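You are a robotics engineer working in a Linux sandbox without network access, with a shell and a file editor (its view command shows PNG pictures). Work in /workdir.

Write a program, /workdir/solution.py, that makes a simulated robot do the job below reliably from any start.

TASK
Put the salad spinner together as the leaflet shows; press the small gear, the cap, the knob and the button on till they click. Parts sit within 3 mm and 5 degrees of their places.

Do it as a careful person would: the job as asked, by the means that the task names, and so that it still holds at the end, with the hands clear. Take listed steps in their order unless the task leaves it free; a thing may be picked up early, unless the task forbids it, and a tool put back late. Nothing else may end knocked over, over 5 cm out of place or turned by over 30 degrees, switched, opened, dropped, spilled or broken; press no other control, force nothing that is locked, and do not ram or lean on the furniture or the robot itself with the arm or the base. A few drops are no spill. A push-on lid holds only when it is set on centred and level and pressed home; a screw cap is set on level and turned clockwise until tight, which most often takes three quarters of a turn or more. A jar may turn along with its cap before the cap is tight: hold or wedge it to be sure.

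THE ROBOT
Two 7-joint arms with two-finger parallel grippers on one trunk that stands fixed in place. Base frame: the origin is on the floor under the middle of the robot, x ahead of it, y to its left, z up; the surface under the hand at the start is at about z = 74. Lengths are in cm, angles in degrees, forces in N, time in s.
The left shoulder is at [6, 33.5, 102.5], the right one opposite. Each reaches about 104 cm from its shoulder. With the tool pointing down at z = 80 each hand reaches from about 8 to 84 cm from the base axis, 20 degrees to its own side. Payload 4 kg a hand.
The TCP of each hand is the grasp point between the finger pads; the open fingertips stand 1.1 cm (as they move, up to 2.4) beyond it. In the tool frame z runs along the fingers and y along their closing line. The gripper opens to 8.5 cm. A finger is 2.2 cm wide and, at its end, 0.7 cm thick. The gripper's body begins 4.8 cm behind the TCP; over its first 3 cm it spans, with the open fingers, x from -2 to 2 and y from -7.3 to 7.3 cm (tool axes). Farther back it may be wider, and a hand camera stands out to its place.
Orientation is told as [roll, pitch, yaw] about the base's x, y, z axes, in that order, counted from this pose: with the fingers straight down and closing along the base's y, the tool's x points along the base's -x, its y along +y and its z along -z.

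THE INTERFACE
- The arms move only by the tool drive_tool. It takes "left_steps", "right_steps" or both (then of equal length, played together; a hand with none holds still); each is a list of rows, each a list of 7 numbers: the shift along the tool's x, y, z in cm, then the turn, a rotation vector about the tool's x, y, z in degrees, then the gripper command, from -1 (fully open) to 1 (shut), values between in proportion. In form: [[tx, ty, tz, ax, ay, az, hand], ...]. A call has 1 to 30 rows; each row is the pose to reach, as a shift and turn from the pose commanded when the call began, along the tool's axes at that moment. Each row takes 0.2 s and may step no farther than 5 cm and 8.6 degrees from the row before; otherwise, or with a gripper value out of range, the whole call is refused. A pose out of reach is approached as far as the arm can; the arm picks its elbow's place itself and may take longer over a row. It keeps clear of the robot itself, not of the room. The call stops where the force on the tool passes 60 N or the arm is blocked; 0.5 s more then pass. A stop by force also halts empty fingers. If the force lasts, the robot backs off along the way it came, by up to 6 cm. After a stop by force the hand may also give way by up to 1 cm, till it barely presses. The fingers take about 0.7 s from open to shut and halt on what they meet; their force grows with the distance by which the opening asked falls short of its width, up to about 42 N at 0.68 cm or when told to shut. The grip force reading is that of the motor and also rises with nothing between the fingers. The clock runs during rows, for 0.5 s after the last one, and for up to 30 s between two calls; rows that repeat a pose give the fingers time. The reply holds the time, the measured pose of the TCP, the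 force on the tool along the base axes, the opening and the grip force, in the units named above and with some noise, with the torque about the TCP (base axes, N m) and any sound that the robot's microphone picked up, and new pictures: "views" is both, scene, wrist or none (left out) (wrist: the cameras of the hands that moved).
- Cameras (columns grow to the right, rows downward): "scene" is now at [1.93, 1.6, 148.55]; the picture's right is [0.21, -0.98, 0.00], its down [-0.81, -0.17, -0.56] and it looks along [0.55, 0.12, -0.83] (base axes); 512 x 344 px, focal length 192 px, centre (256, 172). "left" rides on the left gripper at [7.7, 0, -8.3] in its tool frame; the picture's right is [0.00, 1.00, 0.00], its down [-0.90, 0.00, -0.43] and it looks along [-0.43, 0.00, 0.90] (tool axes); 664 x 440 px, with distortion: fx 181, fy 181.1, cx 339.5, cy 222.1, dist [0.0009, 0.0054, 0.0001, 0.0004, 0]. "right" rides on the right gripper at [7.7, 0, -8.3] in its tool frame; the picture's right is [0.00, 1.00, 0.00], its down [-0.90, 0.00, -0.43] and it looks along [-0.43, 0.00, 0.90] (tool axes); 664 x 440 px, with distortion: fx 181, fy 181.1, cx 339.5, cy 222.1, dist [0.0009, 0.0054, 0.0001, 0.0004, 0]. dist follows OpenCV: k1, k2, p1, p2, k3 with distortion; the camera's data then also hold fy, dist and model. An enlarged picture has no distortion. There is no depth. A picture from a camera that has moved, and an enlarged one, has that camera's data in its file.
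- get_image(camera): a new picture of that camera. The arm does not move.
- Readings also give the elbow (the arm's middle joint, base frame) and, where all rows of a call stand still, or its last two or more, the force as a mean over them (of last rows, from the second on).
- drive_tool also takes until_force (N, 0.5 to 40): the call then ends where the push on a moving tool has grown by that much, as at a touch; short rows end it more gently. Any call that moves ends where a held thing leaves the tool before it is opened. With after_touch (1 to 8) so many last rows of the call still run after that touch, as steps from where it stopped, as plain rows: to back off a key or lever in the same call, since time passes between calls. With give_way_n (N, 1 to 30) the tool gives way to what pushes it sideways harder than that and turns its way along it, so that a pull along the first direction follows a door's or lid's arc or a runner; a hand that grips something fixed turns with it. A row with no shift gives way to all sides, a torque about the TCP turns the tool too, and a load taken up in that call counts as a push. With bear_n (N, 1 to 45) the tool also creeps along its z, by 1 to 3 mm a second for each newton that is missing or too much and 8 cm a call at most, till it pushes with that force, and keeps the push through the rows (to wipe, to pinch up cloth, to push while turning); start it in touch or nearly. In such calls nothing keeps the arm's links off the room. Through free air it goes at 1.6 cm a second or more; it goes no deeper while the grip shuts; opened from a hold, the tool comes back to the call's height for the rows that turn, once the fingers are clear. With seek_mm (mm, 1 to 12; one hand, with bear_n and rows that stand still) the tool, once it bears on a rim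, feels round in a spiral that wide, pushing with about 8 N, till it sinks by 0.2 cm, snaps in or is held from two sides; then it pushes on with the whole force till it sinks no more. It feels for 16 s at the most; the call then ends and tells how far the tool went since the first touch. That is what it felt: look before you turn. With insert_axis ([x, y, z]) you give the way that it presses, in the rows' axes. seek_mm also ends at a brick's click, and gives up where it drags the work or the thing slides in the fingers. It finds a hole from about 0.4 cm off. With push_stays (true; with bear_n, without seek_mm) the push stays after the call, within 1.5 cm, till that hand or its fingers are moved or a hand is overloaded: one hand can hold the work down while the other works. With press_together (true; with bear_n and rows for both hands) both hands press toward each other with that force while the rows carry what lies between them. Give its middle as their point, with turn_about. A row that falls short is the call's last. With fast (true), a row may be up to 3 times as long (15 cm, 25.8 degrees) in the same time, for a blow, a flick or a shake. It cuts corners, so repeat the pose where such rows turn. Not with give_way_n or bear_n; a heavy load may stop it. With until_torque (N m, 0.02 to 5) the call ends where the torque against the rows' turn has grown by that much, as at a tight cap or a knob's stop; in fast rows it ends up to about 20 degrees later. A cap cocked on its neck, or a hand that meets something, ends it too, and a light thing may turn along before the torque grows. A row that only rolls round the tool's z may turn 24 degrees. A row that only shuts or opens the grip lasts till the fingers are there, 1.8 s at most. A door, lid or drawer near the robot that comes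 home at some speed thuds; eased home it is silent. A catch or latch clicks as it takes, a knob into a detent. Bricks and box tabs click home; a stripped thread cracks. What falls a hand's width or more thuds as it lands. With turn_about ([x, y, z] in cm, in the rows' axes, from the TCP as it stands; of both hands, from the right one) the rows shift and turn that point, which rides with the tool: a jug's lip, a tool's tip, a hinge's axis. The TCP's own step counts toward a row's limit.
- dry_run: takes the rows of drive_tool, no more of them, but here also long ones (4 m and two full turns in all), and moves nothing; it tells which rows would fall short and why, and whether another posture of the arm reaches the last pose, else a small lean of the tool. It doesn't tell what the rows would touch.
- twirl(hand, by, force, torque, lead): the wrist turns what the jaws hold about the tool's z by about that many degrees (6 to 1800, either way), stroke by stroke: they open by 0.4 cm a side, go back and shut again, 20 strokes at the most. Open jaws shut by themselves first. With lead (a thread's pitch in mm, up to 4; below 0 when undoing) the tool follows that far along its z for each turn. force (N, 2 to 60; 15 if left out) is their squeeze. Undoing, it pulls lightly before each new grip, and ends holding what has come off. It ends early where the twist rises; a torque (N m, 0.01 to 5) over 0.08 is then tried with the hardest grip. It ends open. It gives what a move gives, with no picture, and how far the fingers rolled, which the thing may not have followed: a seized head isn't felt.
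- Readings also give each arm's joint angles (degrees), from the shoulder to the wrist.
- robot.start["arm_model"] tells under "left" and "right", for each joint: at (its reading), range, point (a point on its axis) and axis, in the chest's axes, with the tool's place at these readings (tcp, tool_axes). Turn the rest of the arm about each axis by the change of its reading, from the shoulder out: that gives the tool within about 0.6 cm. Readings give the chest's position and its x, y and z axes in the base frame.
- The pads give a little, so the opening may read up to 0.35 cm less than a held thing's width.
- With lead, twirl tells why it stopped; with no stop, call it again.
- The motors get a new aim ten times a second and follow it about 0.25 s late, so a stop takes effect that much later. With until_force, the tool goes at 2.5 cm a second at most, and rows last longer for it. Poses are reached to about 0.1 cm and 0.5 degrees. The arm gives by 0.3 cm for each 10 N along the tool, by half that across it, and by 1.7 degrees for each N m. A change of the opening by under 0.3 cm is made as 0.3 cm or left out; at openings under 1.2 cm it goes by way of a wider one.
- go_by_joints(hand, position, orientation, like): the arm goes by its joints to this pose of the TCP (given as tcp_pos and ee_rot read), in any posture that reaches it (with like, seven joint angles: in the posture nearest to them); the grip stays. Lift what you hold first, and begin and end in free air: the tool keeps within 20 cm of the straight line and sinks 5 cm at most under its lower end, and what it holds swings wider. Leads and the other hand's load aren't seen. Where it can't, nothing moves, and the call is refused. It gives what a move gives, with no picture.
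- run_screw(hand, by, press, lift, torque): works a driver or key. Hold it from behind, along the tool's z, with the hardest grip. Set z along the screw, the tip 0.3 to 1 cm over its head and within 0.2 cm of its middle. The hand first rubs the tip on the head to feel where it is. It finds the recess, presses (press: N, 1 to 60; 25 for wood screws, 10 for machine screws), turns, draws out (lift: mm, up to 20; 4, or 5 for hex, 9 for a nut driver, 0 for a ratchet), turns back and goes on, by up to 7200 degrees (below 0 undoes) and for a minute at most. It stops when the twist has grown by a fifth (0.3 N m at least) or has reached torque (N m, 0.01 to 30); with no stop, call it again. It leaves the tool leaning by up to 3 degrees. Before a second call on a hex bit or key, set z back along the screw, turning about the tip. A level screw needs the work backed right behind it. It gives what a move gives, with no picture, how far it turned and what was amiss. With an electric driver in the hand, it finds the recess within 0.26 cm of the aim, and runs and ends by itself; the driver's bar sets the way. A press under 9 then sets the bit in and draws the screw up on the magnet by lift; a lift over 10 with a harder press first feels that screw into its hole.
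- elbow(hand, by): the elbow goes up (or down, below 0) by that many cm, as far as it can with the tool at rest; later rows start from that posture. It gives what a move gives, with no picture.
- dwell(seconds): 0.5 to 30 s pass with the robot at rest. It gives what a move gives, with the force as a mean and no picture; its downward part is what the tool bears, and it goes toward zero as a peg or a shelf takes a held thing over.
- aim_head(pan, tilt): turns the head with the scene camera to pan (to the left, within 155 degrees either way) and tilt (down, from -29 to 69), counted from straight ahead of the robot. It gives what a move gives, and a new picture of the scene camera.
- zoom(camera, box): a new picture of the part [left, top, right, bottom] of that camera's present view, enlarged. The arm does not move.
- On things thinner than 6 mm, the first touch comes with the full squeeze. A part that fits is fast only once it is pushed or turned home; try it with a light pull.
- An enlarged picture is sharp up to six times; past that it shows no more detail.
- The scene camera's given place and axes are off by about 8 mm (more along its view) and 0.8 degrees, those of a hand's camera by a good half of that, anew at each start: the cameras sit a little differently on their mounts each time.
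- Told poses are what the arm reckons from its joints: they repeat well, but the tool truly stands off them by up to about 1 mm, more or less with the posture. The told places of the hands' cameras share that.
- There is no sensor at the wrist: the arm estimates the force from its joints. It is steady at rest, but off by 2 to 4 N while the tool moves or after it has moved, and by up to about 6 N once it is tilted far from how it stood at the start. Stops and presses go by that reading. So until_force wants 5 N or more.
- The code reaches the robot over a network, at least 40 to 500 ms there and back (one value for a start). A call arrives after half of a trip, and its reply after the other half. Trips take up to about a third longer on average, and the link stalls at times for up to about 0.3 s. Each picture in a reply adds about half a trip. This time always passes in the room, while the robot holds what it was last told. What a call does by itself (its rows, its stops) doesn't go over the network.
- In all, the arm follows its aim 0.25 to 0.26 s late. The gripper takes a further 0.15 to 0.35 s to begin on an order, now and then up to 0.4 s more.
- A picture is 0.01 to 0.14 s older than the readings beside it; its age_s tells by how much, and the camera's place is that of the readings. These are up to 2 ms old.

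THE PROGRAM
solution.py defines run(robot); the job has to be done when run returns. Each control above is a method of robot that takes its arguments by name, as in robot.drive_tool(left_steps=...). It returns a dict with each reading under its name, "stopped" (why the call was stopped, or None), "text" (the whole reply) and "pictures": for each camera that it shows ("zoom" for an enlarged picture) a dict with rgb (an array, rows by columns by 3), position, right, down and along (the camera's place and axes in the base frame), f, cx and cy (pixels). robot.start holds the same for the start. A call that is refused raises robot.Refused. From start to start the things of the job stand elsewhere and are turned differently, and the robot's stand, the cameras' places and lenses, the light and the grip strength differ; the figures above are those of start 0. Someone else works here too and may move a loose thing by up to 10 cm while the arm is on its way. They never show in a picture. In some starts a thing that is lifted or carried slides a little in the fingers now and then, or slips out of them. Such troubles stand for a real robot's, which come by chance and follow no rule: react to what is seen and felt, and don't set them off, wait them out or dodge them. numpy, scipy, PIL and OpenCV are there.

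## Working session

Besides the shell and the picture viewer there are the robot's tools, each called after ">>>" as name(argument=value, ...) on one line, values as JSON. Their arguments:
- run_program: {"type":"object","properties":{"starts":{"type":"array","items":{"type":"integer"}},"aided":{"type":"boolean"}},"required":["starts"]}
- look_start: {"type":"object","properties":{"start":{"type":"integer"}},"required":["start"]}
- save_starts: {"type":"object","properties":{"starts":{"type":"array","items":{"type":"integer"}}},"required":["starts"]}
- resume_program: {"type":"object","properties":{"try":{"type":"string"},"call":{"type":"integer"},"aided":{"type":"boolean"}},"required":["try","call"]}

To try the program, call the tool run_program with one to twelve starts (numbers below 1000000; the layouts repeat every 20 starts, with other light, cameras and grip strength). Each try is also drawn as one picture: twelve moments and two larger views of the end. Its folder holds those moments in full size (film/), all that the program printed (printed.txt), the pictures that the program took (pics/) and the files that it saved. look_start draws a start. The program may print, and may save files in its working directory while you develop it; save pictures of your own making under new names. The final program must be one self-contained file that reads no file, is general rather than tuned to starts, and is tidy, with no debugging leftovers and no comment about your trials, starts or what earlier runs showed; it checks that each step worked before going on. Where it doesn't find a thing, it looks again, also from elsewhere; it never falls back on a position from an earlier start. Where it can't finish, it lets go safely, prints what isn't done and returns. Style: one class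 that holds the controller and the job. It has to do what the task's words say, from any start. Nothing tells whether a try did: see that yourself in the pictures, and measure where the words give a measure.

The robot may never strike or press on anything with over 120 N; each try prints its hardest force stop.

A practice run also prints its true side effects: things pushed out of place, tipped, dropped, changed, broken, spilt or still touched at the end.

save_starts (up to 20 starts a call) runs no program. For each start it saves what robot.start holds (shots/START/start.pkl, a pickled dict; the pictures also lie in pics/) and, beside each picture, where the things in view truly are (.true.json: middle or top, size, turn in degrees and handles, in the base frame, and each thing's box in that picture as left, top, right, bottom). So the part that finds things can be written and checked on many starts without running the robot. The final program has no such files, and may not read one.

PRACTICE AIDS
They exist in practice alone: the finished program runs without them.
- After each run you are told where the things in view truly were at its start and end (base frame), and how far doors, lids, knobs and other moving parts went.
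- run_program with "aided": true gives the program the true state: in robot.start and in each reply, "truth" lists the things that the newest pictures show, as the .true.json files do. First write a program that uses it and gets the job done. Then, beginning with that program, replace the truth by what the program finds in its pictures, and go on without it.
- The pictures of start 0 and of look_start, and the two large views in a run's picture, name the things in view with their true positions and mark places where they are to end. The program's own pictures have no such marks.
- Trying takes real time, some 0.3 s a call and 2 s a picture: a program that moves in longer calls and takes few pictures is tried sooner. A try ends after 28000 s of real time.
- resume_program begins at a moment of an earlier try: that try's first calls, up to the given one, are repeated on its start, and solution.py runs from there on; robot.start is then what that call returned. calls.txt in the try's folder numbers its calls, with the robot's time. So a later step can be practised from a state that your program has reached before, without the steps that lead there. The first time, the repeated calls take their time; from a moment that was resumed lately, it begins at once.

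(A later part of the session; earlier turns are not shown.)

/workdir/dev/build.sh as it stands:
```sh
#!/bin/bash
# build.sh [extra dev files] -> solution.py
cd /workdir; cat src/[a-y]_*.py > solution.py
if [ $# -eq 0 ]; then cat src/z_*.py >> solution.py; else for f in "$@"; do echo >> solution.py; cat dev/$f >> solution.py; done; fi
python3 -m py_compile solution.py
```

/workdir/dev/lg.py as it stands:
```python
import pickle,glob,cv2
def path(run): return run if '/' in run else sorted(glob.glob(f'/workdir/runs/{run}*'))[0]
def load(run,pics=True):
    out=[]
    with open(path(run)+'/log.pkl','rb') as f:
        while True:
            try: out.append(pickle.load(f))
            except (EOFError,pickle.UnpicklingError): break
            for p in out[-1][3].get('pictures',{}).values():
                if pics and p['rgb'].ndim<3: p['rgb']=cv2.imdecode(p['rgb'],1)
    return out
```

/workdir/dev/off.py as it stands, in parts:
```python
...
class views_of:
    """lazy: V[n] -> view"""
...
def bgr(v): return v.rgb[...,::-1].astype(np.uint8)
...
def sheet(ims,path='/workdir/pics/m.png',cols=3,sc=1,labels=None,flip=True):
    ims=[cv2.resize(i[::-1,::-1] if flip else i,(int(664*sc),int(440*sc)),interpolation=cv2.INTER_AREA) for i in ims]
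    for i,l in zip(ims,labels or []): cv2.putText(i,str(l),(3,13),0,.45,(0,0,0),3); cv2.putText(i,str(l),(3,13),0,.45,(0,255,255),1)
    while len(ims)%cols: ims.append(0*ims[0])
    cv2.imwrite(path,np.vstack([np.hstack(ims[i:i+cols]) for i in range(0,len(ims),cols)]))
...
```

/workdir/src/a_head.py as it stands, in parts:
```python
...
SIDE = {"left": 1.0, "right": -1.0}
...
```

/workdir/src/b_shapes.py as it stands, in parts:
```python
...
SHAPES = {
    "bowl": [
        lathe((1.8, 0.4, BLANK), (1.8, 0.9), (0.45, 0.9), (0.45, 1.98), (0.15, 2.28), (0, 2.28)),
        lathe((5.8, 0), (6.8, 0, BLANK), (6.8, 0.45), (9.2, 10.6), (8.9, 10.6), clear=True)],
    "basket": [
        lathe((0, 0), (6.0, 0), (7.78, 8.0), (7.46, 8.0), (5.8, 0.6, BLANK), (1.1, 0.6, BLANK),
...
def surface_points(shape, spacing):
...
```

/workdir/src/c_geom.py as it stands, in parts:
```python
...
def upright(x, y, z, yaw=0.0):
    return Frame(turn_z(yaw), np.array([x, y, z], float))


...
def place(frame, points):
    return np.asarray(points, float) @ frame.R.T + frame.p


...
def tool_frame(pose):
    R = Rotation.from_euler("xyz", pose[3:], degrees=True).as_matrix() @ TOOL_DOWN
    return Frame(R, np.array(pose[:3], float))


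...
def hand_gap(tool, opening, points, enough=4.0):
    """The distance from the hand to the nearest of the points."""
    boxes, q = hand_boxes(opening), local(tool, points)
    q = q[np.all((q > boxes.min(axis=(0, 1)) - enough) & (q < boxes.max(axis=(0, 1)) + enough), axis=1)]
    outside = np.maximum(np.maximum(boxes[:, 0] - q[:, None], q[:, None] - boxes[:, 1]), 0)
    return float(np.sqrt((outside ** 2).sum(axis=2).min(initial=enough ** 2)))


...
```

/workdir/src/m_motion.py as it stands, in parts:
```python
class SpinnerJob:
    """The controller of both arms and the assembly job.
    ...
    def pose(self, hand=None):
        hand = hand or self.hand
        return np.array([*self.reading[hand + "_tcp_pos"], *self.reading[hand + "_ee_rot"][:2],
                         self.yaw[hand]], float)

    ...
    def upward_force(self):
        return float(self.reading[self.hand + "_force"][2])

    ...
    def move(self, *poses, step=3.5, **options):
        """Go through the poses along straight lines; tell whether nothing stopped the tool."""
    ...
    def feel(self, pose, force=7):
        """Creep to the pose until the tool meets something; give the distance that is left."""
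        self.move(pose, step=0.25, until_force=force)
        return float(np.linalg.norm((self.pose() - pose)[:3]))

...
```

>>> run_program(starts=[305,306,307,308], aided=true)

```text
start 305: the program ran to its end; ended at 1201 s after 589 calls; force stops 0; side effects: none; picture: runs/019_start305/film.png
truly, at the start (base frame, cm): spinner bowl middle [54.0, -3.9, 79.3], turned -104.0 degrees; spinner basket middle [38.7, 19.2, 79.7], turned -89.0 degrees; basket cover middle [59.8, 19.8, 74.7], turned -89.0 degrees; spinner lid middle [68.5, -38.6, 75.9], turned -107.0 degrees; large gear middle [41.6, -43.5, 75.8], turned -147.0 degrees; small gear middle [46.9, -18.5, 75.4], turned -108.0 degrees; gear cap middle [40.1, -18.4, 75.2], turned -146.0 degrees; crank knob middle [32.9, -21.7, 75.0], turned 180.0 degrees; brake button middle [46.4, -29.6, 75.8], turned -165.0 degrees; prep board middle [40.9, -31.6, 74.3], turned -88.0 degrees; spinner leaflet middle [82.0, -0.4, 87.3], turned -87.0 degrees
truly, at the end (base frame, cm): spinner bowl middle [54.1, -3.8, 79.3], turned -104.0 degrees; spinner basket middle [54.2, -3.8, 80.7], turned -159.0 degrees; basket cover middle [54.2, -3.8, 83.8], turned -113.0 degrees; spinner lid middle [54.2, -3.8, 85.8], turned 35.0 degrees; large gear middle [58.3, -0.9, 86.1], turned -24.0 degrees; small gear middle [54.2, -3.8, 86.0], turned -4.0 degrees; gear cap middle [58.2, -0.9, 87.6], turned -113.0 degrees; crank knob middle [60.7, -1.9, 87.5], turned 37.0 degrees; brake button middle [49.7, -7.0, 86.1], turned -104.0 degrees; prep board middle [40.9, -31.5, 74.3], turned -88.0 degrees; checked tea towel middle [71.7, 48.5, 76.4], its own corners [[75.4, 43.5, 74.1], [59.6, 50.3, 74.1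], [64.2, 41.8, 74.1], [90.3, 55.0, 74.1]], 17% lying open
Trying again: injected drop
Trying again: the cover is no longer where it was
Trying again: injected drop
Trying again: injected drop
Trying again: the fingers met something beside the knob
Trying again: injected drop
The salad spinner is assembled.

start 306: the program ran to its end; ended at 1273 s after 650 calls; force stops 0; side effects: none; picture: runs/019_start306/film.png
truly, at the start (base frame, cm): spinner bowl middle [63.6, 15.7, 79.3], turned 176.0 degrees; spinner basket middle [45.3, 37.3, 79.7], turned 9.0 degrees; basket cover middle [69.9, 43.5, 74.7], turned -87.0 degrees; spinner lid middle [64.7, -6.6, 75.9], turned -90.0 degrees; large gear middle [46.9, -17.3, 75.8], turned 142.0 degrees; small gear middle [37.2, -9.1, 75.4], turned 15.0 degrees; gear cap middle [51.5, 0.3, 75.1], turned 61.0 degrees; crank knob middle [36.7, -15.2, 75.0], turned -7.0 degrees; brake button middle [40.7, -3.2, 75.8], turned -81.0 degrees; prep board middle [44.5, -11.5, 74.3], turned -90.0 degrees
truly, at the end (base frame, cm): spinner bowl middle [64.0, 15.1, 79.3], turned 173.0 degrees; spinner basket middle [64.0, 15.2, 80.7], turned -56.0 degrees; basket cover middle [64.0, 15.2, 83.8], turned 110.0 degrees; spinner lid middle [64.0, 15.1, 85.8], turned -138.0 degrees; large gear middle [60.3, 11.8, 86.1], turned 160.0 degrees; small gear middle [64.0, 15.2, 86.0], turned 87.0 degrees; gear cap middle [60.3, 11.8, 87.6], turned 77.0 degrees; crank knob middle [57.9, 12.7, 87.5], turned -167.0 degrees; brake button middle [68.2, 18.8, 86.1], turned -95.0 degrees; checked tea towel middle [76.7, 68.5, 76.4], its own corners [[80.4, 63.4, 74.1], [64.6, 70.2, 74.1], [69.3, 61.8, 74.1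], [95.3, 74.9, 74.1]], 17% lying open
Trying again: injected drop
Trying again: injected drop
Trying again: the cover is not on its seat
Trying again: the spinner is no longer where it was
Trying again: injected drop
Trying again: the fingers met something beside the knob
Trying again: there is no way to take the knob
Trying again: injected drop
The salad spinner is assembled.

start 307: the program ran to its end; ended at 1099 s after 458 calls; force stops 0; side effects: none; picture: runs/019_start307/film.png
truly, at the start (base frame, cm): spinner bowl middle [50.8, 10.3, 79.3], turned 175.0 degrees; spinner basket middle [28.4, 25.4, 79.7], turned -109.0 degrees; basket cover middle [51.9, 38.2, 74.7], turned -85.0 degrees; spinner lid middle [50.2, -13.6, 75.9], turned -94.0 degrees; large gear middle [33.6, -24.0, 75.8], turned -14.0 degrees; small gear middle [22.2, -7.9, 75.4], turned -34.0 degrees; gear cap middle [23.7, -24.7, 75.4], turned 104.0 degrees; crank knob middle [35.6, 1.3, 75.0], turned -110.0 degrees; brake button middle [26.1, -1.7, 75.0], turned 179.0 degrees; spinner leaflet middle [72.9, 3.6, 87.3], turned -91.0 degrees; prep board middle [29.5, -16.5, 74.3], turned -90.0 degrees
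truly, at the end (base frame, cm): spinner bowl middle [50.8, 10.3, 79.3], turned 175.0 degrees; spinner basket middle [50.8, 10.2, 80.7], turned -151.0 degrees; basket cover middle [50.8, 10.3, 83.8], turned 176.0 degrees; spinner lid middle [50.1, 2.3, 86.0], turned -117.0 degrees; large gear middle [33.6, -24.0, 75.8], turned -14.0 degrees; small gear middle [22.2, -7.9, 75.4], turned -34.0 degrees; gear cap middle [23.7, -24.7, 75.4], turned 104.0 degrees; crank knob middle [35.6, 1.3, 75.0], turned -110.0 degrees; brake button middle [26.1, -1.7, 75.0], turned 179.0 degrees; checked tea towel middle [61.7, 63.5, 76.4], its own corners [[65.4, 58.4, 74.1], [49.6, 65.2, 74.1], [54.3, 56.8, 74.1], [80.3, 69.9, 74.1]], 17% lying open
Trying again: a move was stopped: stopped in row 10 (left hand): the held thing left the tool; the commanded pose is now the measured one
Trying again: injected drop
Trying again: injected drop
Trying again: the spinner is no longer where it was
Trying again: the spinner is no longer where it was
Trying again: the spinner is no longer where it was
Trying again: the spinner is no longer where it was
Trying again: the spinner is no longer where it was
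Trying again: the spinner is no longer where it was
Trying again: the spinner is no longer where it was
Trying again: the spinner is no longer where it was
Trying again: the spinner is no longer where it was
Trying again: the spinner is no longer where it was
Trying again: the spinner is no longer where it was
Trying again: the spinner is no longer where it was
Trying again: the spinner is no longer where it was
Trying again: the spinner is no longer where it was
Not done: lid, small gear, large gear, cap, knob, button

start 308: the program ran to its end; ended at 1576 s after 618 calls; force stops 0; side effects: none; picture: runs/019_start308/film.png
truly, at the start (base frame, cm): spinner bowl middle [60.0, 1.2, 79.3], turned -102.0 degrees; spinner basket middle [36.5, 18.4, 79.7], turned 111.0 degrees; basket cover middle [56.6, 24.3, 74.7], turned -93.0 degrees; spinner lid middle [60.6, -22.9, 75.9], turned -88.0 degrees; large gear middle [42.4, -34.1, 75.8], turned 150.0 degrees; small gear middle [37.2, -11.3, 75.1], turned 136.0 degrees; gear cap middle [40.7, -18.1, 75.4], turned 29.0 degrees; crank knob middle [33.6, -15.0, 75.7], turned -21.0 degrees; brake button middle [38.4, -23.0, 75.8], turned -63.0 degrees; prep board middle [39.6, -26.5, 74.3], turned -90.0 degrees; spinner leaflet middle [82.5, 0.0, 87.3], turned -90.0 degrees
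truly, at the end (base frame, cm): spinner bowl middle [60.3, 1.1, 79.3], turned -103.0 degrees; spinner basket middle [60.2, 1.1, 80.7], turned 40.0 degrees; basket cover middle [60.1, 1.2, 83.8], turned 23.0 degrees; spinner lid middle [60.2, 1.1, 85.8], turned 78.0 degrees; large gear middle [42.4, -34.1, 75.8], turned 150.0 degrees; small gear middle [47.1, -5.0, 75.0], turned 145.0 degrees; gear cap middle [40.7, -18.1, 75.4], turned 29.0 degrees; crank knob middle [33.6, -15.0, 75.7], turned -18.0 degrees; brake button middle [38.4, -23.0, 75.8], turned -63.0 degrees; checked tea towel middle [71.7, 53.5, 76.4], its own corners [[75.3, 48.5, 74.1], [59.6, 55.3, 74.1], [64.2, 46.8, 74.1], [90.3, 60.0, 74.1]], 17% lying open; prep board middle [39.6, -26.5, 74.3], turned -90.0 degrees
Trying again: injected drop
Trying again: injected drop
Trying again: a move was stopped: stopped in row 5 (left hand): the held thing left the tool; the commanded pose is now the measured one
Trying again: injected drop
Trying again: a move was stopped: stopped in row 9 (right hand): the held thing left the tool; the commanded pose is now the measured one
Trying again: the fingers met something beside the small gear
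Trying again: the fingers met something beside the small gear
Trying again: the fingers met something beside the small gear
Trying again: the fingers met something beside the small gear
Trying again: the fingers met something beside the small gear
Trying again: the fingers met something beside the small gear
Trying again: the fingers met something beside the small gear
Trying again: the fingers met something beside the small gear
Trying again: the fingers met something beside the small gear
Trying again: the fingers met something beside the small gear
Trying again: the fingers met something beside the small gear
Trying again: the fingers met something beside the small gear
Trying again: the fingers met something beside the small gear
Trying again: the fingers met something beside the small gear
Not done: small gear, large gear, cap, knob, button
```

```bash
cd /workdir; awk '/STEP small gear/{f=1} f' runs/019_start308/trace.txt | grep -v ends | cut -c1-190 | head -64; echo; awk '/INJECT lid/{f=1} f' runs/019_start307/trace.txt | grep -v ends | cut -c1-190 | head -24
```

```text
290 r STEP small gear t 692.3
296 r search_pose small gear [ 36.41 -12.11  75.43] t103.5 y-55 sup 0.59 56/87 st0.02 err [-0.08 -0.07  0.08] T99 
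296 r search_pose small gear [ 36.52 -12.12  75.18] t97.6 y-48 sup 0.67 67/90 st0.01 err [ 0.01 -0.04 -0.05] T99 
301 r search_pose knob [ 32.97 -16.69  75.73] t90.0 y-19 sup 0.83 108/124 st0.01 err [-0.09 -0.08  0.03] T90 
306 r search_pose cap [ 40.62 -18.1   74.66] t0.2 y0 sup 0.91 112/122 st0.02 err [-0.08  0.    0.01] T0 
309 r plan small gear stage t20 pick [  38.  -10.   77.    0.  -13. -131.] put [ 56. -25.  77.  -0.  65. -79.] tips [0.36 0.42 2.05] p85 h0.85 o1.2 3.8s 3 dry
313 r here small gear [ 36.52 -12.12  75.21] t98.6 y-49 sup 0.83 84/101 st0.00 err [ 0.01 -0.05 -0.05] T99 d [-0.01 -0.   -0.02] w 3.14
316 r feel left 0.09 F [-0.3, 0.3, -0.7] 
319 r MISHAP RuntimeError: a move was stopped: stopped in row 9 (right hand): the held thing left the tool; the commanded pose is now the measured one @ ['bring', 'bring', 'put_down', 'trave
323 r STEP small gear t 772.4
328 r search_pose small gear [ 43.56 -15.58  74.31] t103.9 y162 sup 0.26 27/85 st0.01 err [ -2.52 -10.61  -0.94] T0 
328 r search_pose small gear [ 41.35 -17.93  74.17] t52.2 y9 sup 0.37 32/79 st0.00 err [ -6.19 -12.23  -0.18] T0 
330 r scan small gear [[47.1, -5.1, 74.0]] [47.1, -5.0, 75.0]
336 r search_pose small gear [47.   -5.07 74.04] t0.3 y0 sup 0.83 91/106 st0.00 err [-0.1  -0.07  0.09] T0 
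337 r plan small gear seat pick [47. -5. 77. -0.  0.  0.] put [ 60.   1.  88.   0.   0. -57.] tips [0.   0.   0.95] p0 h0.95 o1.2 1.1s 1 dry
341 r   base sound True 0.84 664/785 [60.18  0.97 83.83]
341 r fit_large basket [60.11  1.05 75.04] t0.1 y-47 sup 0.80 51/58 st0.01 err [-0.08 -0.05  0.04] T0 
341 r   base sound True 0.80 51/58 [60.11  1.05 75.04]
346 r here small gear [46.97 -5.09 74.04] t0.5 y0 sup 0.76 81/106 st0.00 err [-0.13 -0.09  0.09] T0 d [ 0.03 -0.03 -0.01] w 3.07
349 r feel left 0.32 F [0.5, -0.2, 3.8] 
350 r MISHAP RuntimeError: the fingers met something beside the small gear @ ['bring', 'bring', 'pick'] [4.3, 55.1, -53.7, 93.2, 50.2, 59.1, 105.9]
352 r STEP small gear t 850.9
358 l either_end small gear [47.07 -4.99 73.96] t0.2 y0 sup 0.76 124/156 st0.02 err [-0.03  0.01  0.01] T0 
359 l plan small gear seat pick [47. -5. 77. -0. -0. 45.] put [60.  1. 88.  0.  0. 59.] tips [0.   0.   0.95] p0 h0.95 o1.2 0.5s 1 dry
363 l   base sound True 0.79 642/804 [60.23  1.04 83.77]
363 l fit_large basket [60.4   0.99 74.98] t1.3 y-47 sup 0.66 43/64 st0.01 err [ 0.1  -0.04 -0.02] T0 
363 l   base sound True 0.66 43/64 [60.4   0.99 74.98]
367 l here small gear [47.05 -5.02 73.99] t0.3 y0 sup 0.68 74/109 st0.00 err [-0.05 -0.03  0.04] T0 d [ 0.03 -0.01 -0.04] w 3.07
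369 l feel left 0.37 F [-1.1, 0.9, 6.5] 
370 l MISHAP RuntimeError: the fingers met something beside the small gear @ ['bring', 'bring', 'pick'] [20.4, 56.9, -44.3, 78.9, 41.7, 61.3, 63.0]
372 l STEP small gear t 907.2
377 l either_end small gear [47.09 -5.03 73.96] t0.2 y0 sup 0.76 104/135 st0.02 err [-0.02 -0.02  0.01] T0 
378 l plan small gear seat pick [47. -5. 77. -0. -0.  0.] put [60.  1. 88.  0.  0. 59.] tips [0.   0.   0.95] p0 h0.95 o1.2 0.5s 1 dry
382 l   base sound True 0.80 592/736 [60.24  1.07 83.77]
382 l fit_large basket [60.56  1.18 74.96] t1.8 y-47 sup 0.66 45/66 st0.00 err [ 0.18  0.07 -0.04] T0 
382 l   base sound True 0.66 45/66 [60.56  1.18 74.96]
387 l here small gear [47.06 -5.   73.98] t0.2 y0 sup 0.69 75/108 st0.00 err [-0.04 -0.    0.03] T0 d [ 0.02  0.03 -0.02] w 3.07
392 l feel left 0.32 F [-0.1, 2.0, 4.8] 
393 l MISHAP RuntimeError: the fingers met something beside the small gear @ ['bring', 'bring', 'pick'] [15.0, 62.4, -58.0, 79.5, 54.1, 67.4, 100.7]
395 l STEP small gear t 966.2
400 r either_end small gear [47.02 -5.08 74.01] t0.5 y0 sup 0.82 112/133 st0.00 err [-0.09 -0.08  0.06] T0 
401 r plan small gear seat pick [47. -5. 77.  0. -0.  0.] put [ 60.   1.  88.   0.   0. -57.] tips [0.   0.   0.95] p0 h0.95 o1.2 0.5s 1 dry
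405 r   base sound True 0.85 593/696 [60.16  0.94 83.85]
405 r fit_large basket [60.51  1.08 75.06] t2.0 y-47 sup 0.71 49/64 st0.00 err [ 0.11 -0.04  0.05] T0 
405 r   base sound True 0.71 49/64 [60.51  1.08 75.06]
409 r here small gear [46.98 -5.09 74.04] t0.3 y0 sup 0.70 73/104 st0.00 err [-0.12 -0.08  0.09] T0 d [ 0.04 -0.01 -0.03] w 3.07
411 r feel left 0.31 F [-1.9, -1.9, 4.6] 
412 r MISHAP RuntimeError: the fingers met something beside the small gear @ ['bring', 'bring', 'pick'] [4.0, 55.3, -54.1, 93.6, 51.1, 59.0, 105.1]
414 r STEP small gear t 1019.5
420 r either_end small gear [47.01 -5.09 74.  ] t0.3 y0 sup 0.81 123/147 st0.01 err [-0.08 -0.08  0.05] T0 
421 r plan small gear seat pick [47. -5. 77. -0.  0.  0.] put [ 60.   1.  88.   0.   0. -57.] tips [0.   0.   0.95] p0 h0.95 o1.2 0.5s 1 dry
425 r   base sound True 0.83 587/694 [60.19  0.95 83.82]
425 r fit_large basket [60.6   1.14 75.02] t2.4 y-47 sup 0.78 49/62 st0.01 err [ 0.17 -0.02  0.01] T0 
425 r   base sound True 0.78 49/62 [60.6   1.14 75.02]
429 r here small gear [46.99 -5.1  74.05] t0.2 y0 sup 0.73 77/105 st0.00 err [-0.11 -0.1   0.1 ] T0 d [ 0.03 -0.01 -0.05] w 3.07
433 r feel left 0.38 F [-1.4, -0.9, 0.9] 
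434 r MISHAP RuntimeError: the fingers met something beside the small gear @ ['bring', 'bring', 'pick'] [3.2, 56.9, -57.2, 92.4, 53.0, 62.2, 104.4]
436 r STEP small gear t 1075.7
441 l either_end small gear [47.07 -4.98 73.98] t0.2 y0 sup 0.71 115/153 st0.01 err [-0.03  0.02  0.03] T0 
442 l plan small gear seat pick [47. -5. 77. -0. -0. 45.] put [60.  1. 88.  0.  0. 59.] tips [0.   0.   0.95] p0 h0.95 o1.2 0.5s 1 dry
446 l   base sound True 0.79 585/736 [60.28  1.07 83.76]
446 l fit_large basket [60.78  1.16 74.96] t2.9 y-47 sup 0.65 42/61 st0.01 err [ 0.28  0.06 -0.05] T0 
446 l   base sound True 0.65 42/61 [60.78  1.16 74.96]
451 l here small gear [47.07 -5.   73.96] t0.5 y0 sup 0.65 70/108 st0.00 err [-0.04 -0.01  0.01] T0 d [ 0.02 -0.01  0.02] w 3.07

191 l INJECT lid [50.8  4.8 88.9] spinner [50.8 10.4 74. ]
191 l MISHAP RuntimeError: injected drop @ ['bring', 'bring', 'set_on', 'travel'] [12.6, 46.2, -49.8, 75.2, 35.2, 74.3, 48.8]
195 l STEP lid t 457.4
201 l fit_large lid [50.07  3.74 84.81] t3.7 y56 sup 0.23 202/839 st0.00 err [0.09 1.43 0.75] T12 
201 l search_pose lid [50.06  2.28 86.32] t166.5 y-135 sup 0.52 166/307 st0.01 err [ 0.14  0.4  -1.58] T12 
201 l fit_large lid [50.05  2.28 86.32] t166.5 y-130 sup 0.52 166/307 st0.01 err [ 0.14  0.4  -1.58] T12 
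201 l fit_large lid [50.26  2.96 83.51] t13.7 y-112 sup 0.41 337/815 st0.01 err [ 0.02  0.22 -0.6 ] T12 
201 l search_pose lid [50.14  2.78 84.  ] t11.9 y0 sup 0.57 451/656 st0.00 err [ 0.01  0.07 -0.1 ] T12 
201 l fit_large lid [50.11  2.75 84.05] t11.7 y-117 sup 0.81 669/824 st0.01 err [-0.    0.06 -0.04] T12 
201 l fit_large lid [50.09  2.13 87.09] t168.3 y-2 sup 0.88 270/304 st0.01 err [ 0.    0.22 -0.82] T12 
202 l plan lid seat pick [ 48.  -2.  87.   0. -12.  88.] put [47.  7. 88.  0.  0. 63.] tips [5.   0.   1.35] p0 h1.50 o1.2 3.2s 1 dry
207 l   base sound False 0.47 141/299 [50.83 10.33 83.11]
207 l MISHAP RuntimeError: the spinner is no longer where it was @ ['bring', 'bring', 'measure_base'] [-1.5, 45.5, -48.3, 60.7, 32.1, 85.8, 78.2]
209 l STEP lid t 494.6
214 l fit_large cover [50.86 10.34 83.09] t0.3 y-73 sup 0.80 118/135 st0.01 err [ 0.06  0.04 -0.01] T1 
221 r fit_large lid [50.03  2.64 84.1 ] t11.6 y-117 sup 0.82 756/880 st0.01 err [-0.08 -0.06  0.01] T12 
222 r plan lid seat pick [  48.   -3.   87.   -3.  -11. -257.] put [ 50.  15.  88.   0.   0. -46.] tips [5.   0.   1.35] p0 h1.50 o1.2 0.9s 1 dry
227 r   base sound False 0.34 141/323 [50.75 10.24 83.09]
227 r MISHAP RuntimeError: the spinner is no longer where it was @ ['bring', 'bring', 'measure_base'] [6.3, 38.4, -55.7, 89.4, 33.1, 69.7, 66.8]
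229 r STEP lid t 546.3
235 r fit_large cover [50.78 10.23 83.14] t0.4 y-73 sup 0.76 130/153 st0.01 err [-0.02 -0.08  0.04] T1 
239 r fit_large lid [50.03  2.67 84.11] t11.7 y-117 sup 0.83 678/800 st0.00 err [-0.09 -0.03  0.02] T12 
240 r plan lid seat pick [  48.   -2.   87.   -3.  -11. -257.] put [ 50.  15.  88.   0.   0. -46.] tips [5.   0.   1.35] p0 h1.50 o1.2 0.8s 1 dry
245 r   base sound False 0.33 140/322 [50.75 10.24 83.11]
```

```bash
cd /workdir/dev; cat lk.py; python3 - <<'EOF'
from lg import load
for n,name,kw,r in load('019_start308',pics=False):
    if n in list(range(345,351))+list(range(367,371))+list(range(430,435)) and name=='drive_tool':
        h='left' if 'left_steps' in kw else 'right'
        print(n,h,len(kw[h+'_steps']),kw.get('until_force'),r[h+'_tcp_pos'],r[h+'_force'],r[h+'_wrist_torque'],r[h+'_gripper_width'],r['stopped'])
EOF
cat > t23.py <<'EOF'
exec(open('off.py').read())
ims=[];L=[]
V=views_of('019_start308')
for n in (334,336,346,367):
    n=max(k for k in V if k<=n); v=V[n]; ims.append(bgr(v)); L.append(n)
sheet(ims,cols=2,labels=L,sc=.8)
EOF
python3 t23.py
```

```text
import sys,lg,numpy as np
run,a,b=sys.argv[1],int(sys.argv[2]),int(sys.argv[3])
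for n,name,kw,r in lg.load(run,pics=False):
    if a<=n<=b and 'left_tcp_pos' in r:
        h=kw.get('hand') or ('left' if 'left_steps' in kw else 'right')
        t=r['text']; i=t.find('out of reach')
        print(n,name[:5],len(kw.get(h+'_steps',[])),kw.get('until_force',''),r[h+'_tcp_pos'],r[h+'_ee_rot'],'F',r[h+'_force'],'J',np.round(r[h+'_joint angles']).astype(int).tolist(),'el',np.round(r[h+'_elbow']).astype(int).tolist(),(r.get('stopped') or '')[:50],t[i+50:i+130].split('\n')[0] if i>0 else '')
345 right 1 14 [46.96, -5.06, 80.51] [-1.0, 2.4, 1.2] [-0.34, -0.13, 0.09] 3.07 None
347 right 4 10 [47.09, -5.1, 78.94] [0.7, 1.2, 0.7] [-0.18, 0.18, 0.12] 3.07 None
348 right 1 10 [46.99, -4.99, 78.95] [-0.9, -0.1, -0.6] [0.02, -0.16, 0.14] 3.07 None
349 right 6 8 [47.05, -5.01, 77.78] [0.5, -0.2, 3.8] [0.07, -0.18, 0.1] 3.07 None
350 right 3 None [46.93, -5.09, 80.21] [-0.6, 0.3, -1.8] [-0.04, 0.02, -0.06] 3.07 None
368 left 4 10 [47.02, -4.98, 78.88] [0.8, -0.3, 0.9] [0.18, -0.01, 0.3] 3.07 None
369 left 6 8 [47.19, -4.93, 77.73] [-1.1, 0.9, 6.5] [0.11, -0.4, 0.29] 3.07 None
370 left 3 None [47.0, -5.01, 80.06] [-1.3, -1.5, 0.4] [0.17, -0.24, -0.06] 3.07 None
430 right 4 10 [47.09, -5.03, 78.97] [-0.1, 1.6, -0.9] [-0.27, -0.07, 0.1] 3.07 None
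431 right 1 10 [47.09, -5.04, 78.98] [0.3, 1.2, -0.6] [-0.23, -0.03, 0.07] 3.07 None
432 right 1 10 [46.98, -5.07, 78.91] [-0.2, 0.5, -0.6] [-0.17, -0.06, 0.05] 3.07 None
433 right 6 8 [46.97, -5.09, 77.81] [-1.4, -0.9, 0.9] [0.1, -0.15, 0.09] 3.07 stopped in row 6 (right hand): the force on the tool changed by as much as was asked; the commanded pose now lies on the row's line, as far along as the tool got
434 right 3 None [47.08, -5.05, 80.39] [1.3, -0.5, -1.0] [0.04, 0.29, -0.03] 3.07 None
```

View /workdir/pics/m.png

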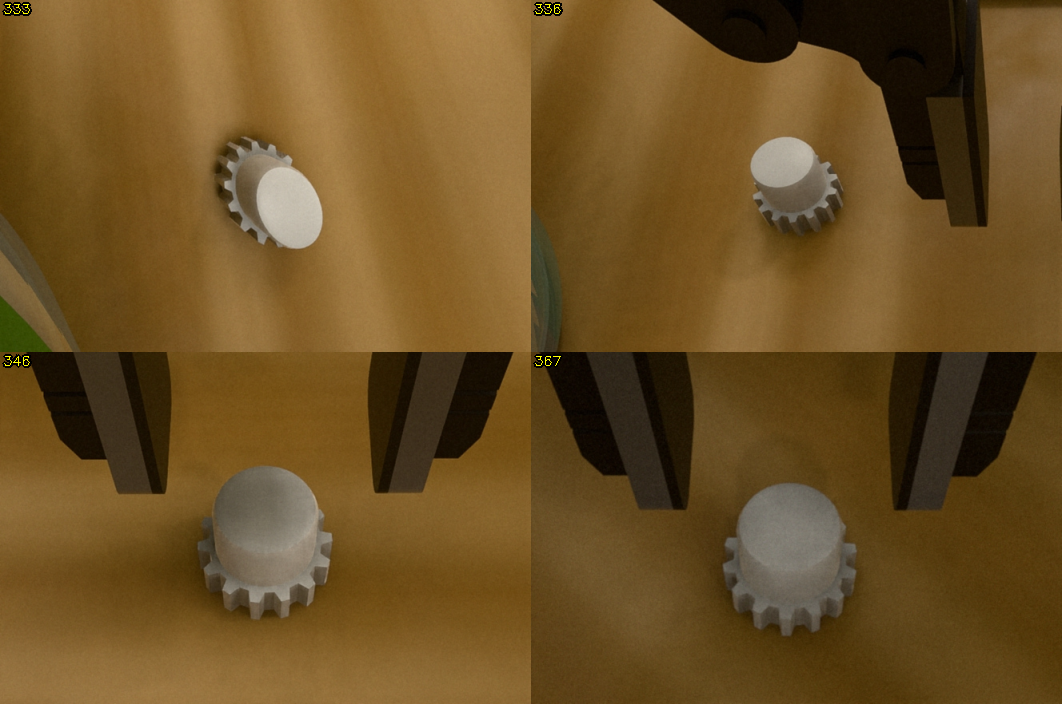

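```bash
cd /workdir; grep -E "feel left|plan small" runs/019_start308/trace.txt | tail -28 | cut -c1-90 | paste - - | sed 's/plan small gear seat//' | cut -c1-170; cp solution.py /tmp/keep.py; cat > solution.py <<'EOF'
import numpy as np
def run(robot):
    def mv(dx,dy,dz,g=0.28,n=4,**k):
        r=robot.drive_tool(right_steps=[[-dx*i/n,dy*i/n,-dz*i/n,0,0,0,g] for i in range(1,n+1)]+[[-dx,dy,-dz,0,0,0,g]]*2,**k)
        return r
    def show(tag,r): print(tag,r['right_tcp_pos'],r['right_force'],r['right_wrist_torque'],r['right_gripper_width'],(r['stopped'] or '')[:30])
    def goto(r,p,**k): return mv(*(np.array(p)-r['right_tcp_pos']),**k)
    r=robot.start; show('start',r)
    for x,y in ((47,-5),(44,-5),(47,-9.5),(44,-2)):
        r=goto(r,[*r['right_tcp_pos'][:2],80.5]); r=goto(r,[x,y,80.5]); r=goto(r,[x,y,78.3]); show('over',r)
        r=goto(r,[x,y,77.2],n=6); show('  down',r)
        if (x,y)==(47,-5):
            robot.aim_head(pan=-5,tilt=52); robot.zoom(camera='scene',box=[196,130,316,210])
    r=goto(r,[*r['right_tcp_pos'][:2],81])
EOF
```

```text
337 r  pick [47. -5. 77. -0.  0.  0.] put [ 60.   1.  88.   0.   0. -5	349 r feel left 0.32 F [0.5, -0.2, 3.8] 
359 l  pick [47. -5. 77. -0. -0. 45.] put [60.  1. 88.  0.  0. 59.] ti	369 l feel left 0.37 F [-1.1, 0.9, 6.5] 
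378 l  pick [47. -5. 77. -0. -0.  0.] put [60.  1. 88.  0.  0. 59.] ti	392 l feel left 0.32 F [-0.1, 2.0, 4.8] 
401 r  pick [47. -5. 77.  0. -0.  0.] put [ 60.   1.  88.   0.   0. -5	411 r feel left 0.31 F [-1.9, -1.9, 4.6] 
421 r  pick [47. -5. 77. -0.  0.  0.] put [ 60.   1.  88.   0.   0. -5	433 r feel left 0.38 F [-1.4, -0.9, 0.9] 
442 l  pick [47. -5. 77. -0. -0. 45.] put [60.  1. 88.  0.  0. 59.] ti	453 l feel left 0.30 F [0.0, 0.6, 6.2] 
462 l  pick [47. -5. 77. -0.  0. 45.] put [60.  1. 88.  0.  0. 59.] ti	472 l feel left 0.38 F [-0.5, 0.4, 4.9] 
481 r  pick [47. -5. 77. -0. -0.  0.] put [ 60.   1.  88.   0.   0. -5	494 r feel left 0.30 F [-2.4, -1.8, 4.1] 
504 r  pick [47. -5. 77. -0.  0.  0.] put [ 60.   1.  88.   0.   0. -5	514 r feel left 0.35 F [-0.8, 0.5, 5.3] 
523 l  pick [47. -5. 77. -0. -0. 45.] put [60.  1. 88.  0.  0. 59.] ti	535 l feel left 0.31 F [0.8, 2.5, 6.3] 
544 l  pick [47. -5. 77. -0.  0. 45.] put [60.  1. 88.  0.  0. 59.] ti	554 l feel left 0.34 F [-0.3, -1.1, 5.4] 
563 r  pick [47. -5. 77. -0. -0.  0.] put [ 60.   1.  88.   0.   0. -5	575 r feel left 0.32 F [-1.4, -0.5, 5.6] 
585 r  pick [47. -5. 77. -0.  0.  0.] put [ 60.   1.  88.   0.   0. -5	595 r feel left 0.32 F [-0.8, 1.4, 6.1] 
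604 l  pick [47. -5. 77. -0. -0. 15.] put [60.  1. 88.  0.  0. 59.] ti	615 l feel left 0.31 F [-1.4, 0.8, 7.6] 
```

>>> resume_program(try="019_start308", call=348, aided=true)

```text
start 308: the program ran to its end; ended at 880 s after 19 calls; force stops 0; side effects: none; picture: runs/020_start308/film.png
truly, at the start (base frame, cm): spinner bowl middle [60.0, 1.2, 79.3], turned -102.0 degrees; spinner basket middle [36.5, 18.4, 79.7], turned 111.0 degrees; basket cover middle [56.6, 24.3, 74.7], turned -93.0 degrees; spinner lid middle [60.6, -22.9, 75.9], turned -88.0 degrees; large gear middle [42.4, -34.1, 75.8], turned 150.0 degrees; small gear middle [37.2, -11.3, 75.1], turned 136.0 degrees; gear cap middle [40.7, -18.1, 75.4], turned 29.0 degrees; crank knob middle [33.6, -15.0, 75.7], turned -21.0 degrees; brake button middle [38.4, -23.0, 75.8], turned -63.0 degrees; prep board middle [39.6, -26.5, 74.3], turned -90.0 degrees; spinner leaflet middle [82.5, 0.0, 87.3], turned -90.0 degrees
truly, at the end (base frame, cm): spinner bowl middle [60.3, 1.1, 79.3], turned -103.0 degrees; spinner basket middle [60.2, 1.1, 80.7], turned 40.0 degrees; basket cover middle [60.1, 1.2, 83.8], turned 23.0 degrees; spinner lid middle [60.2, 1.1, 85.8], turned 78.0 degrees; large gear middle [42.4, -34.1, 75.8], turned 150.0 degrees; small gear middle [47.1, -5.0, 75.0], turned 145.0 degrees; gear cap middle [40.7, -18.1, 75.4], turned 29.0 degrees; crank knob middle [33.6, -15.0, 75.7], turned -18.0 degrees; brake button middle [38.4, -23.0, 75.8], turned -63.0 degrees; prep board middle [39.6, -26.5, 74.3], turned -90.0 degrees; spinner leaflet middle [82.5, 0.0, 87.3], turned -90.0 degrees; checked tea towel middle [71.7, 53.5, 76.4], its own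 corners [[75.3, 48.5, 74.1], [59.6, 55.3, 74.1], [64.2, 46.8, 74.1], [90.3, 60.0, 74.1]], 17% lying open
start [46.98, -4.99, 78.95] [-0.9, -0.1, -0.6] [0.02, -0.16, 0.14] 3.07 
over [46.99, -5.0, 78.34] [0.5, 1.4, 0.6] [-0.17, 0.12, 0.03] 3.07 
  down [47.2, -4.93, 77.71] [-1.4, 0.5, 10.5] [-0.17, -0.61, 0.01] 3.07 
over [44.01, -5.05, 78.31] [0.4, 0.9, -1.1] [-0.25, 0.09, 0.05] 3.07 
  down [44.02, -4.97, 77.19] [0.5, 0.8, 1.3] [-0.2, 0.02, 0.07] 3.07 
over [47.06, -9.52, 78.33] [-2.0, -0.1, 1.0] [-0.11, -0.25, 0.19] 3.07 
  down [47.0, -9.54, 77.21] [-0.2, 2.5, 0.0] [-0.41, 0.04, -0.01] 3.07 
over [44.03, -1.98, 78.3] [-0.8, 1.6, -0.4] [-0.27, -0.09, 0.26] 3.07 
  down [43.95, -1.98, 77.22] [0.0, 1.4, -0.8] [-0.28, 0.02, 0.18] 3.07
```

```bash
cd /workdir; cp /tmp/keep.py solution.py; ls runs/020_start308/pics runs/020_start308/film
```

```text
runs/020_start308/film:
00_0s.png
01_39s.png
02_62s.png
03_106s.png
04_155s.png
05_216s.png
06_276s.png
07_388s.png
08_541s.png
09_706s.png
10_789s.png
11_880s.png

runs/020_start308/pics:
406_scene.json
406_scene.png
407_zoom.json
407_zoom.png
```

View /workdir/runs/020_start308/pics/407_zoom.png

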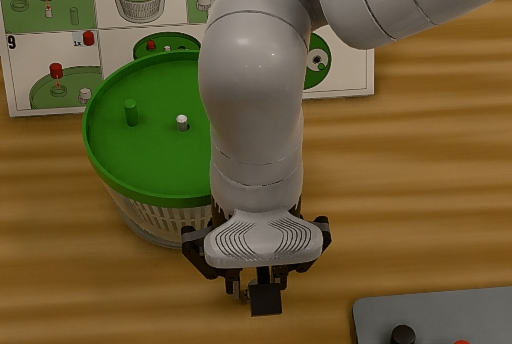

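```bash
cd /workdir; cat > dev/probe.py <<'EOF'
def run(robot):
    j=SpinnerJob.__new__(SpinnerJob); j.robot=robot; j.reading=robot.start; j.hand='right'; j.clicked=set(); j.step=None
    j.yaw={h:robot.start[h+'_ee_rot'][2] for h in SIDE}; j.grip={'left':-1.0,'right':0.28}
    lid=upright(60.2,1.1,83.8); P=place(lid,surface_points(SHAPES['lid'][:1],0.1))
    j.move(j.pose()+[0,0,9,0,0,0])
    for yaw in (0,-30,-60,-90,-120):
        out=[]
        for d in (6.2,5.4,4.6,3.9,3.2):
            x=60.2-9.6-d
            j.move(np.array([x,1.1,88,0,0,yaw])); j.move(np.array([x,1.1,85,0,0,yaw]),step=1.0,until_force=7)
            j.feel(np.array([x,1.1,76.9,0,0,yaw]),7); z=j.pose()[2]
            model=next((h for h in np.arange(87,76.8,-.1) if hand_gap(tool_frame([x,1.1,h,0,0,yaw]),3.07,P)<.05),0)
            out.append(f"d{d}: {86.1-z:.1f}/F{j.upward_force():.0f} model {86.1-model if model else 99:.1f}")
            j.move(np.array([x,1.1,88,0,0,yaw]))
        print(yaw,' | '.join(out))
EOF
dev/build.sh probe.py
```

```text
(no output)
```

>>> resume_program(try="019_start308", call=348, aided=true)

```text
start 308: the program ran to its end; ended at 1147 s after 114 calls; force stops 0; side effects: none; picture: runs/021_start308/film.png
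truly, at the start (base frame, cm): spinner bowl middle [60.0, 1.2, 79.3], turned -102.0 degrees; spinner basket middle [36.5, 18.4, 79.7], turned 111.0 degrees; basket cover middle [56.6, 24.3, 74.7], turned -93.0 degrees; spinner lid middle [60.6, -22.9, 75.9], turned -88.0 degrees; large gear middle [42.4, -34.1, 75.8], turned 150.0 degrees; small gear middle [37.2, -11.3, 75.1], turned 136.0 degrees; gear cap middle [40.7, -18.1, 75.4], turned 29.0 degrees; crank knob middle [33.6, -15.0, 75.7], turned -21.0 degrees; brake button middle [38.4, -23.0, 75.8], turned -63.0 degrees; prep board middle [39.6, -26.5, 74.3], turned -90.0 degrees; spinner leaflet middle [82.5, 0.0, 87.3], turned -90.0 degrees
truly, at the end (base frame, cm): spinner bowl middle [60.5, 1.1, 79.3], turned -103.0 degrees; spinner basket middle [60.4, 1.1, 80.7], turned 40.0 degrees; basket cover middle [60.4, 1.1, 83.8], turned 23.0 degrees; spinner lid middle [60.6, 1.1, 85.8], turned 77.0 degrees; large gear middle [42.4, -34.1, 75.8], turned 150.0 degrees; small gear middle [47.1, -5.0, 75.0], turned 145.0 degrees; gear cap middle [40.7, -18.1, 75.4], turned 29.0 degrees; crank knob middle [33.6, -15.0, 75.7], turned -18.0 degrees; brake button middle [38.4, -23.0, 75.8], turned -63.0 degrees; prep board middle [39.6, -26.5, 74.3], turned -90.0 degrees; spinner leaflet middle [82.5, 0.0, 87.3], turned -90.0 degrees; checked tea towel middle [71.7, 53.5, 76.4], its own corners [[75.3, 48.5, 74.1], [59.6, 55.3, 74.1], [64.2, 46.8, 74.1], [90.3, 60.0, 74.1]], 17% lying open
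0 d6.2: 9.2/F0 model 99.0 | d5.4: 9.2/F2 model 99.0 | d4.6: 8.3/F-0 model 99.0 | d3.9: 8.3/F2 model 99.0 | d3.2: 8.2/F1 model 99.0
-30 d6.2: 9.2/F-2 model 99.0 | d5.4: 9.2/F0 model 99.0 | d4.6: 8.3/F4 model 99.0 | d3.9: 8.3/F1 model 99.0 | d3.2: 8.3/F3 model 4.1
-60 d6.2: 9.2/F-0 model 4.1 | d5.4: 7.0/F-4 model 4.1 | d4.6: 4.1/F0 model 1.8 | d3.9: 2.1/F2 model 1.8 | d3.2: 1.8/F-0 model 1.8
-90 d6.2: 9.2/F-0 model 4.1 | d5.4: 5.4/F-0 model 4.1 | d4.6: 3.4/F-0 model 1.8 | d3.9: 2.1/F2 model 1.8 | d3.2: 1.7/F-0 model 1.8
-120 d6.2: 9.2/F-1 model 4.1 | d5.4: 6.5/F2 model 4.1 | d4.6: 4.5/F-0 model 1.8 | d3.9: 2.1/F0 model 1.8 | d3.2: 2.0/F-1 model 1.8
```

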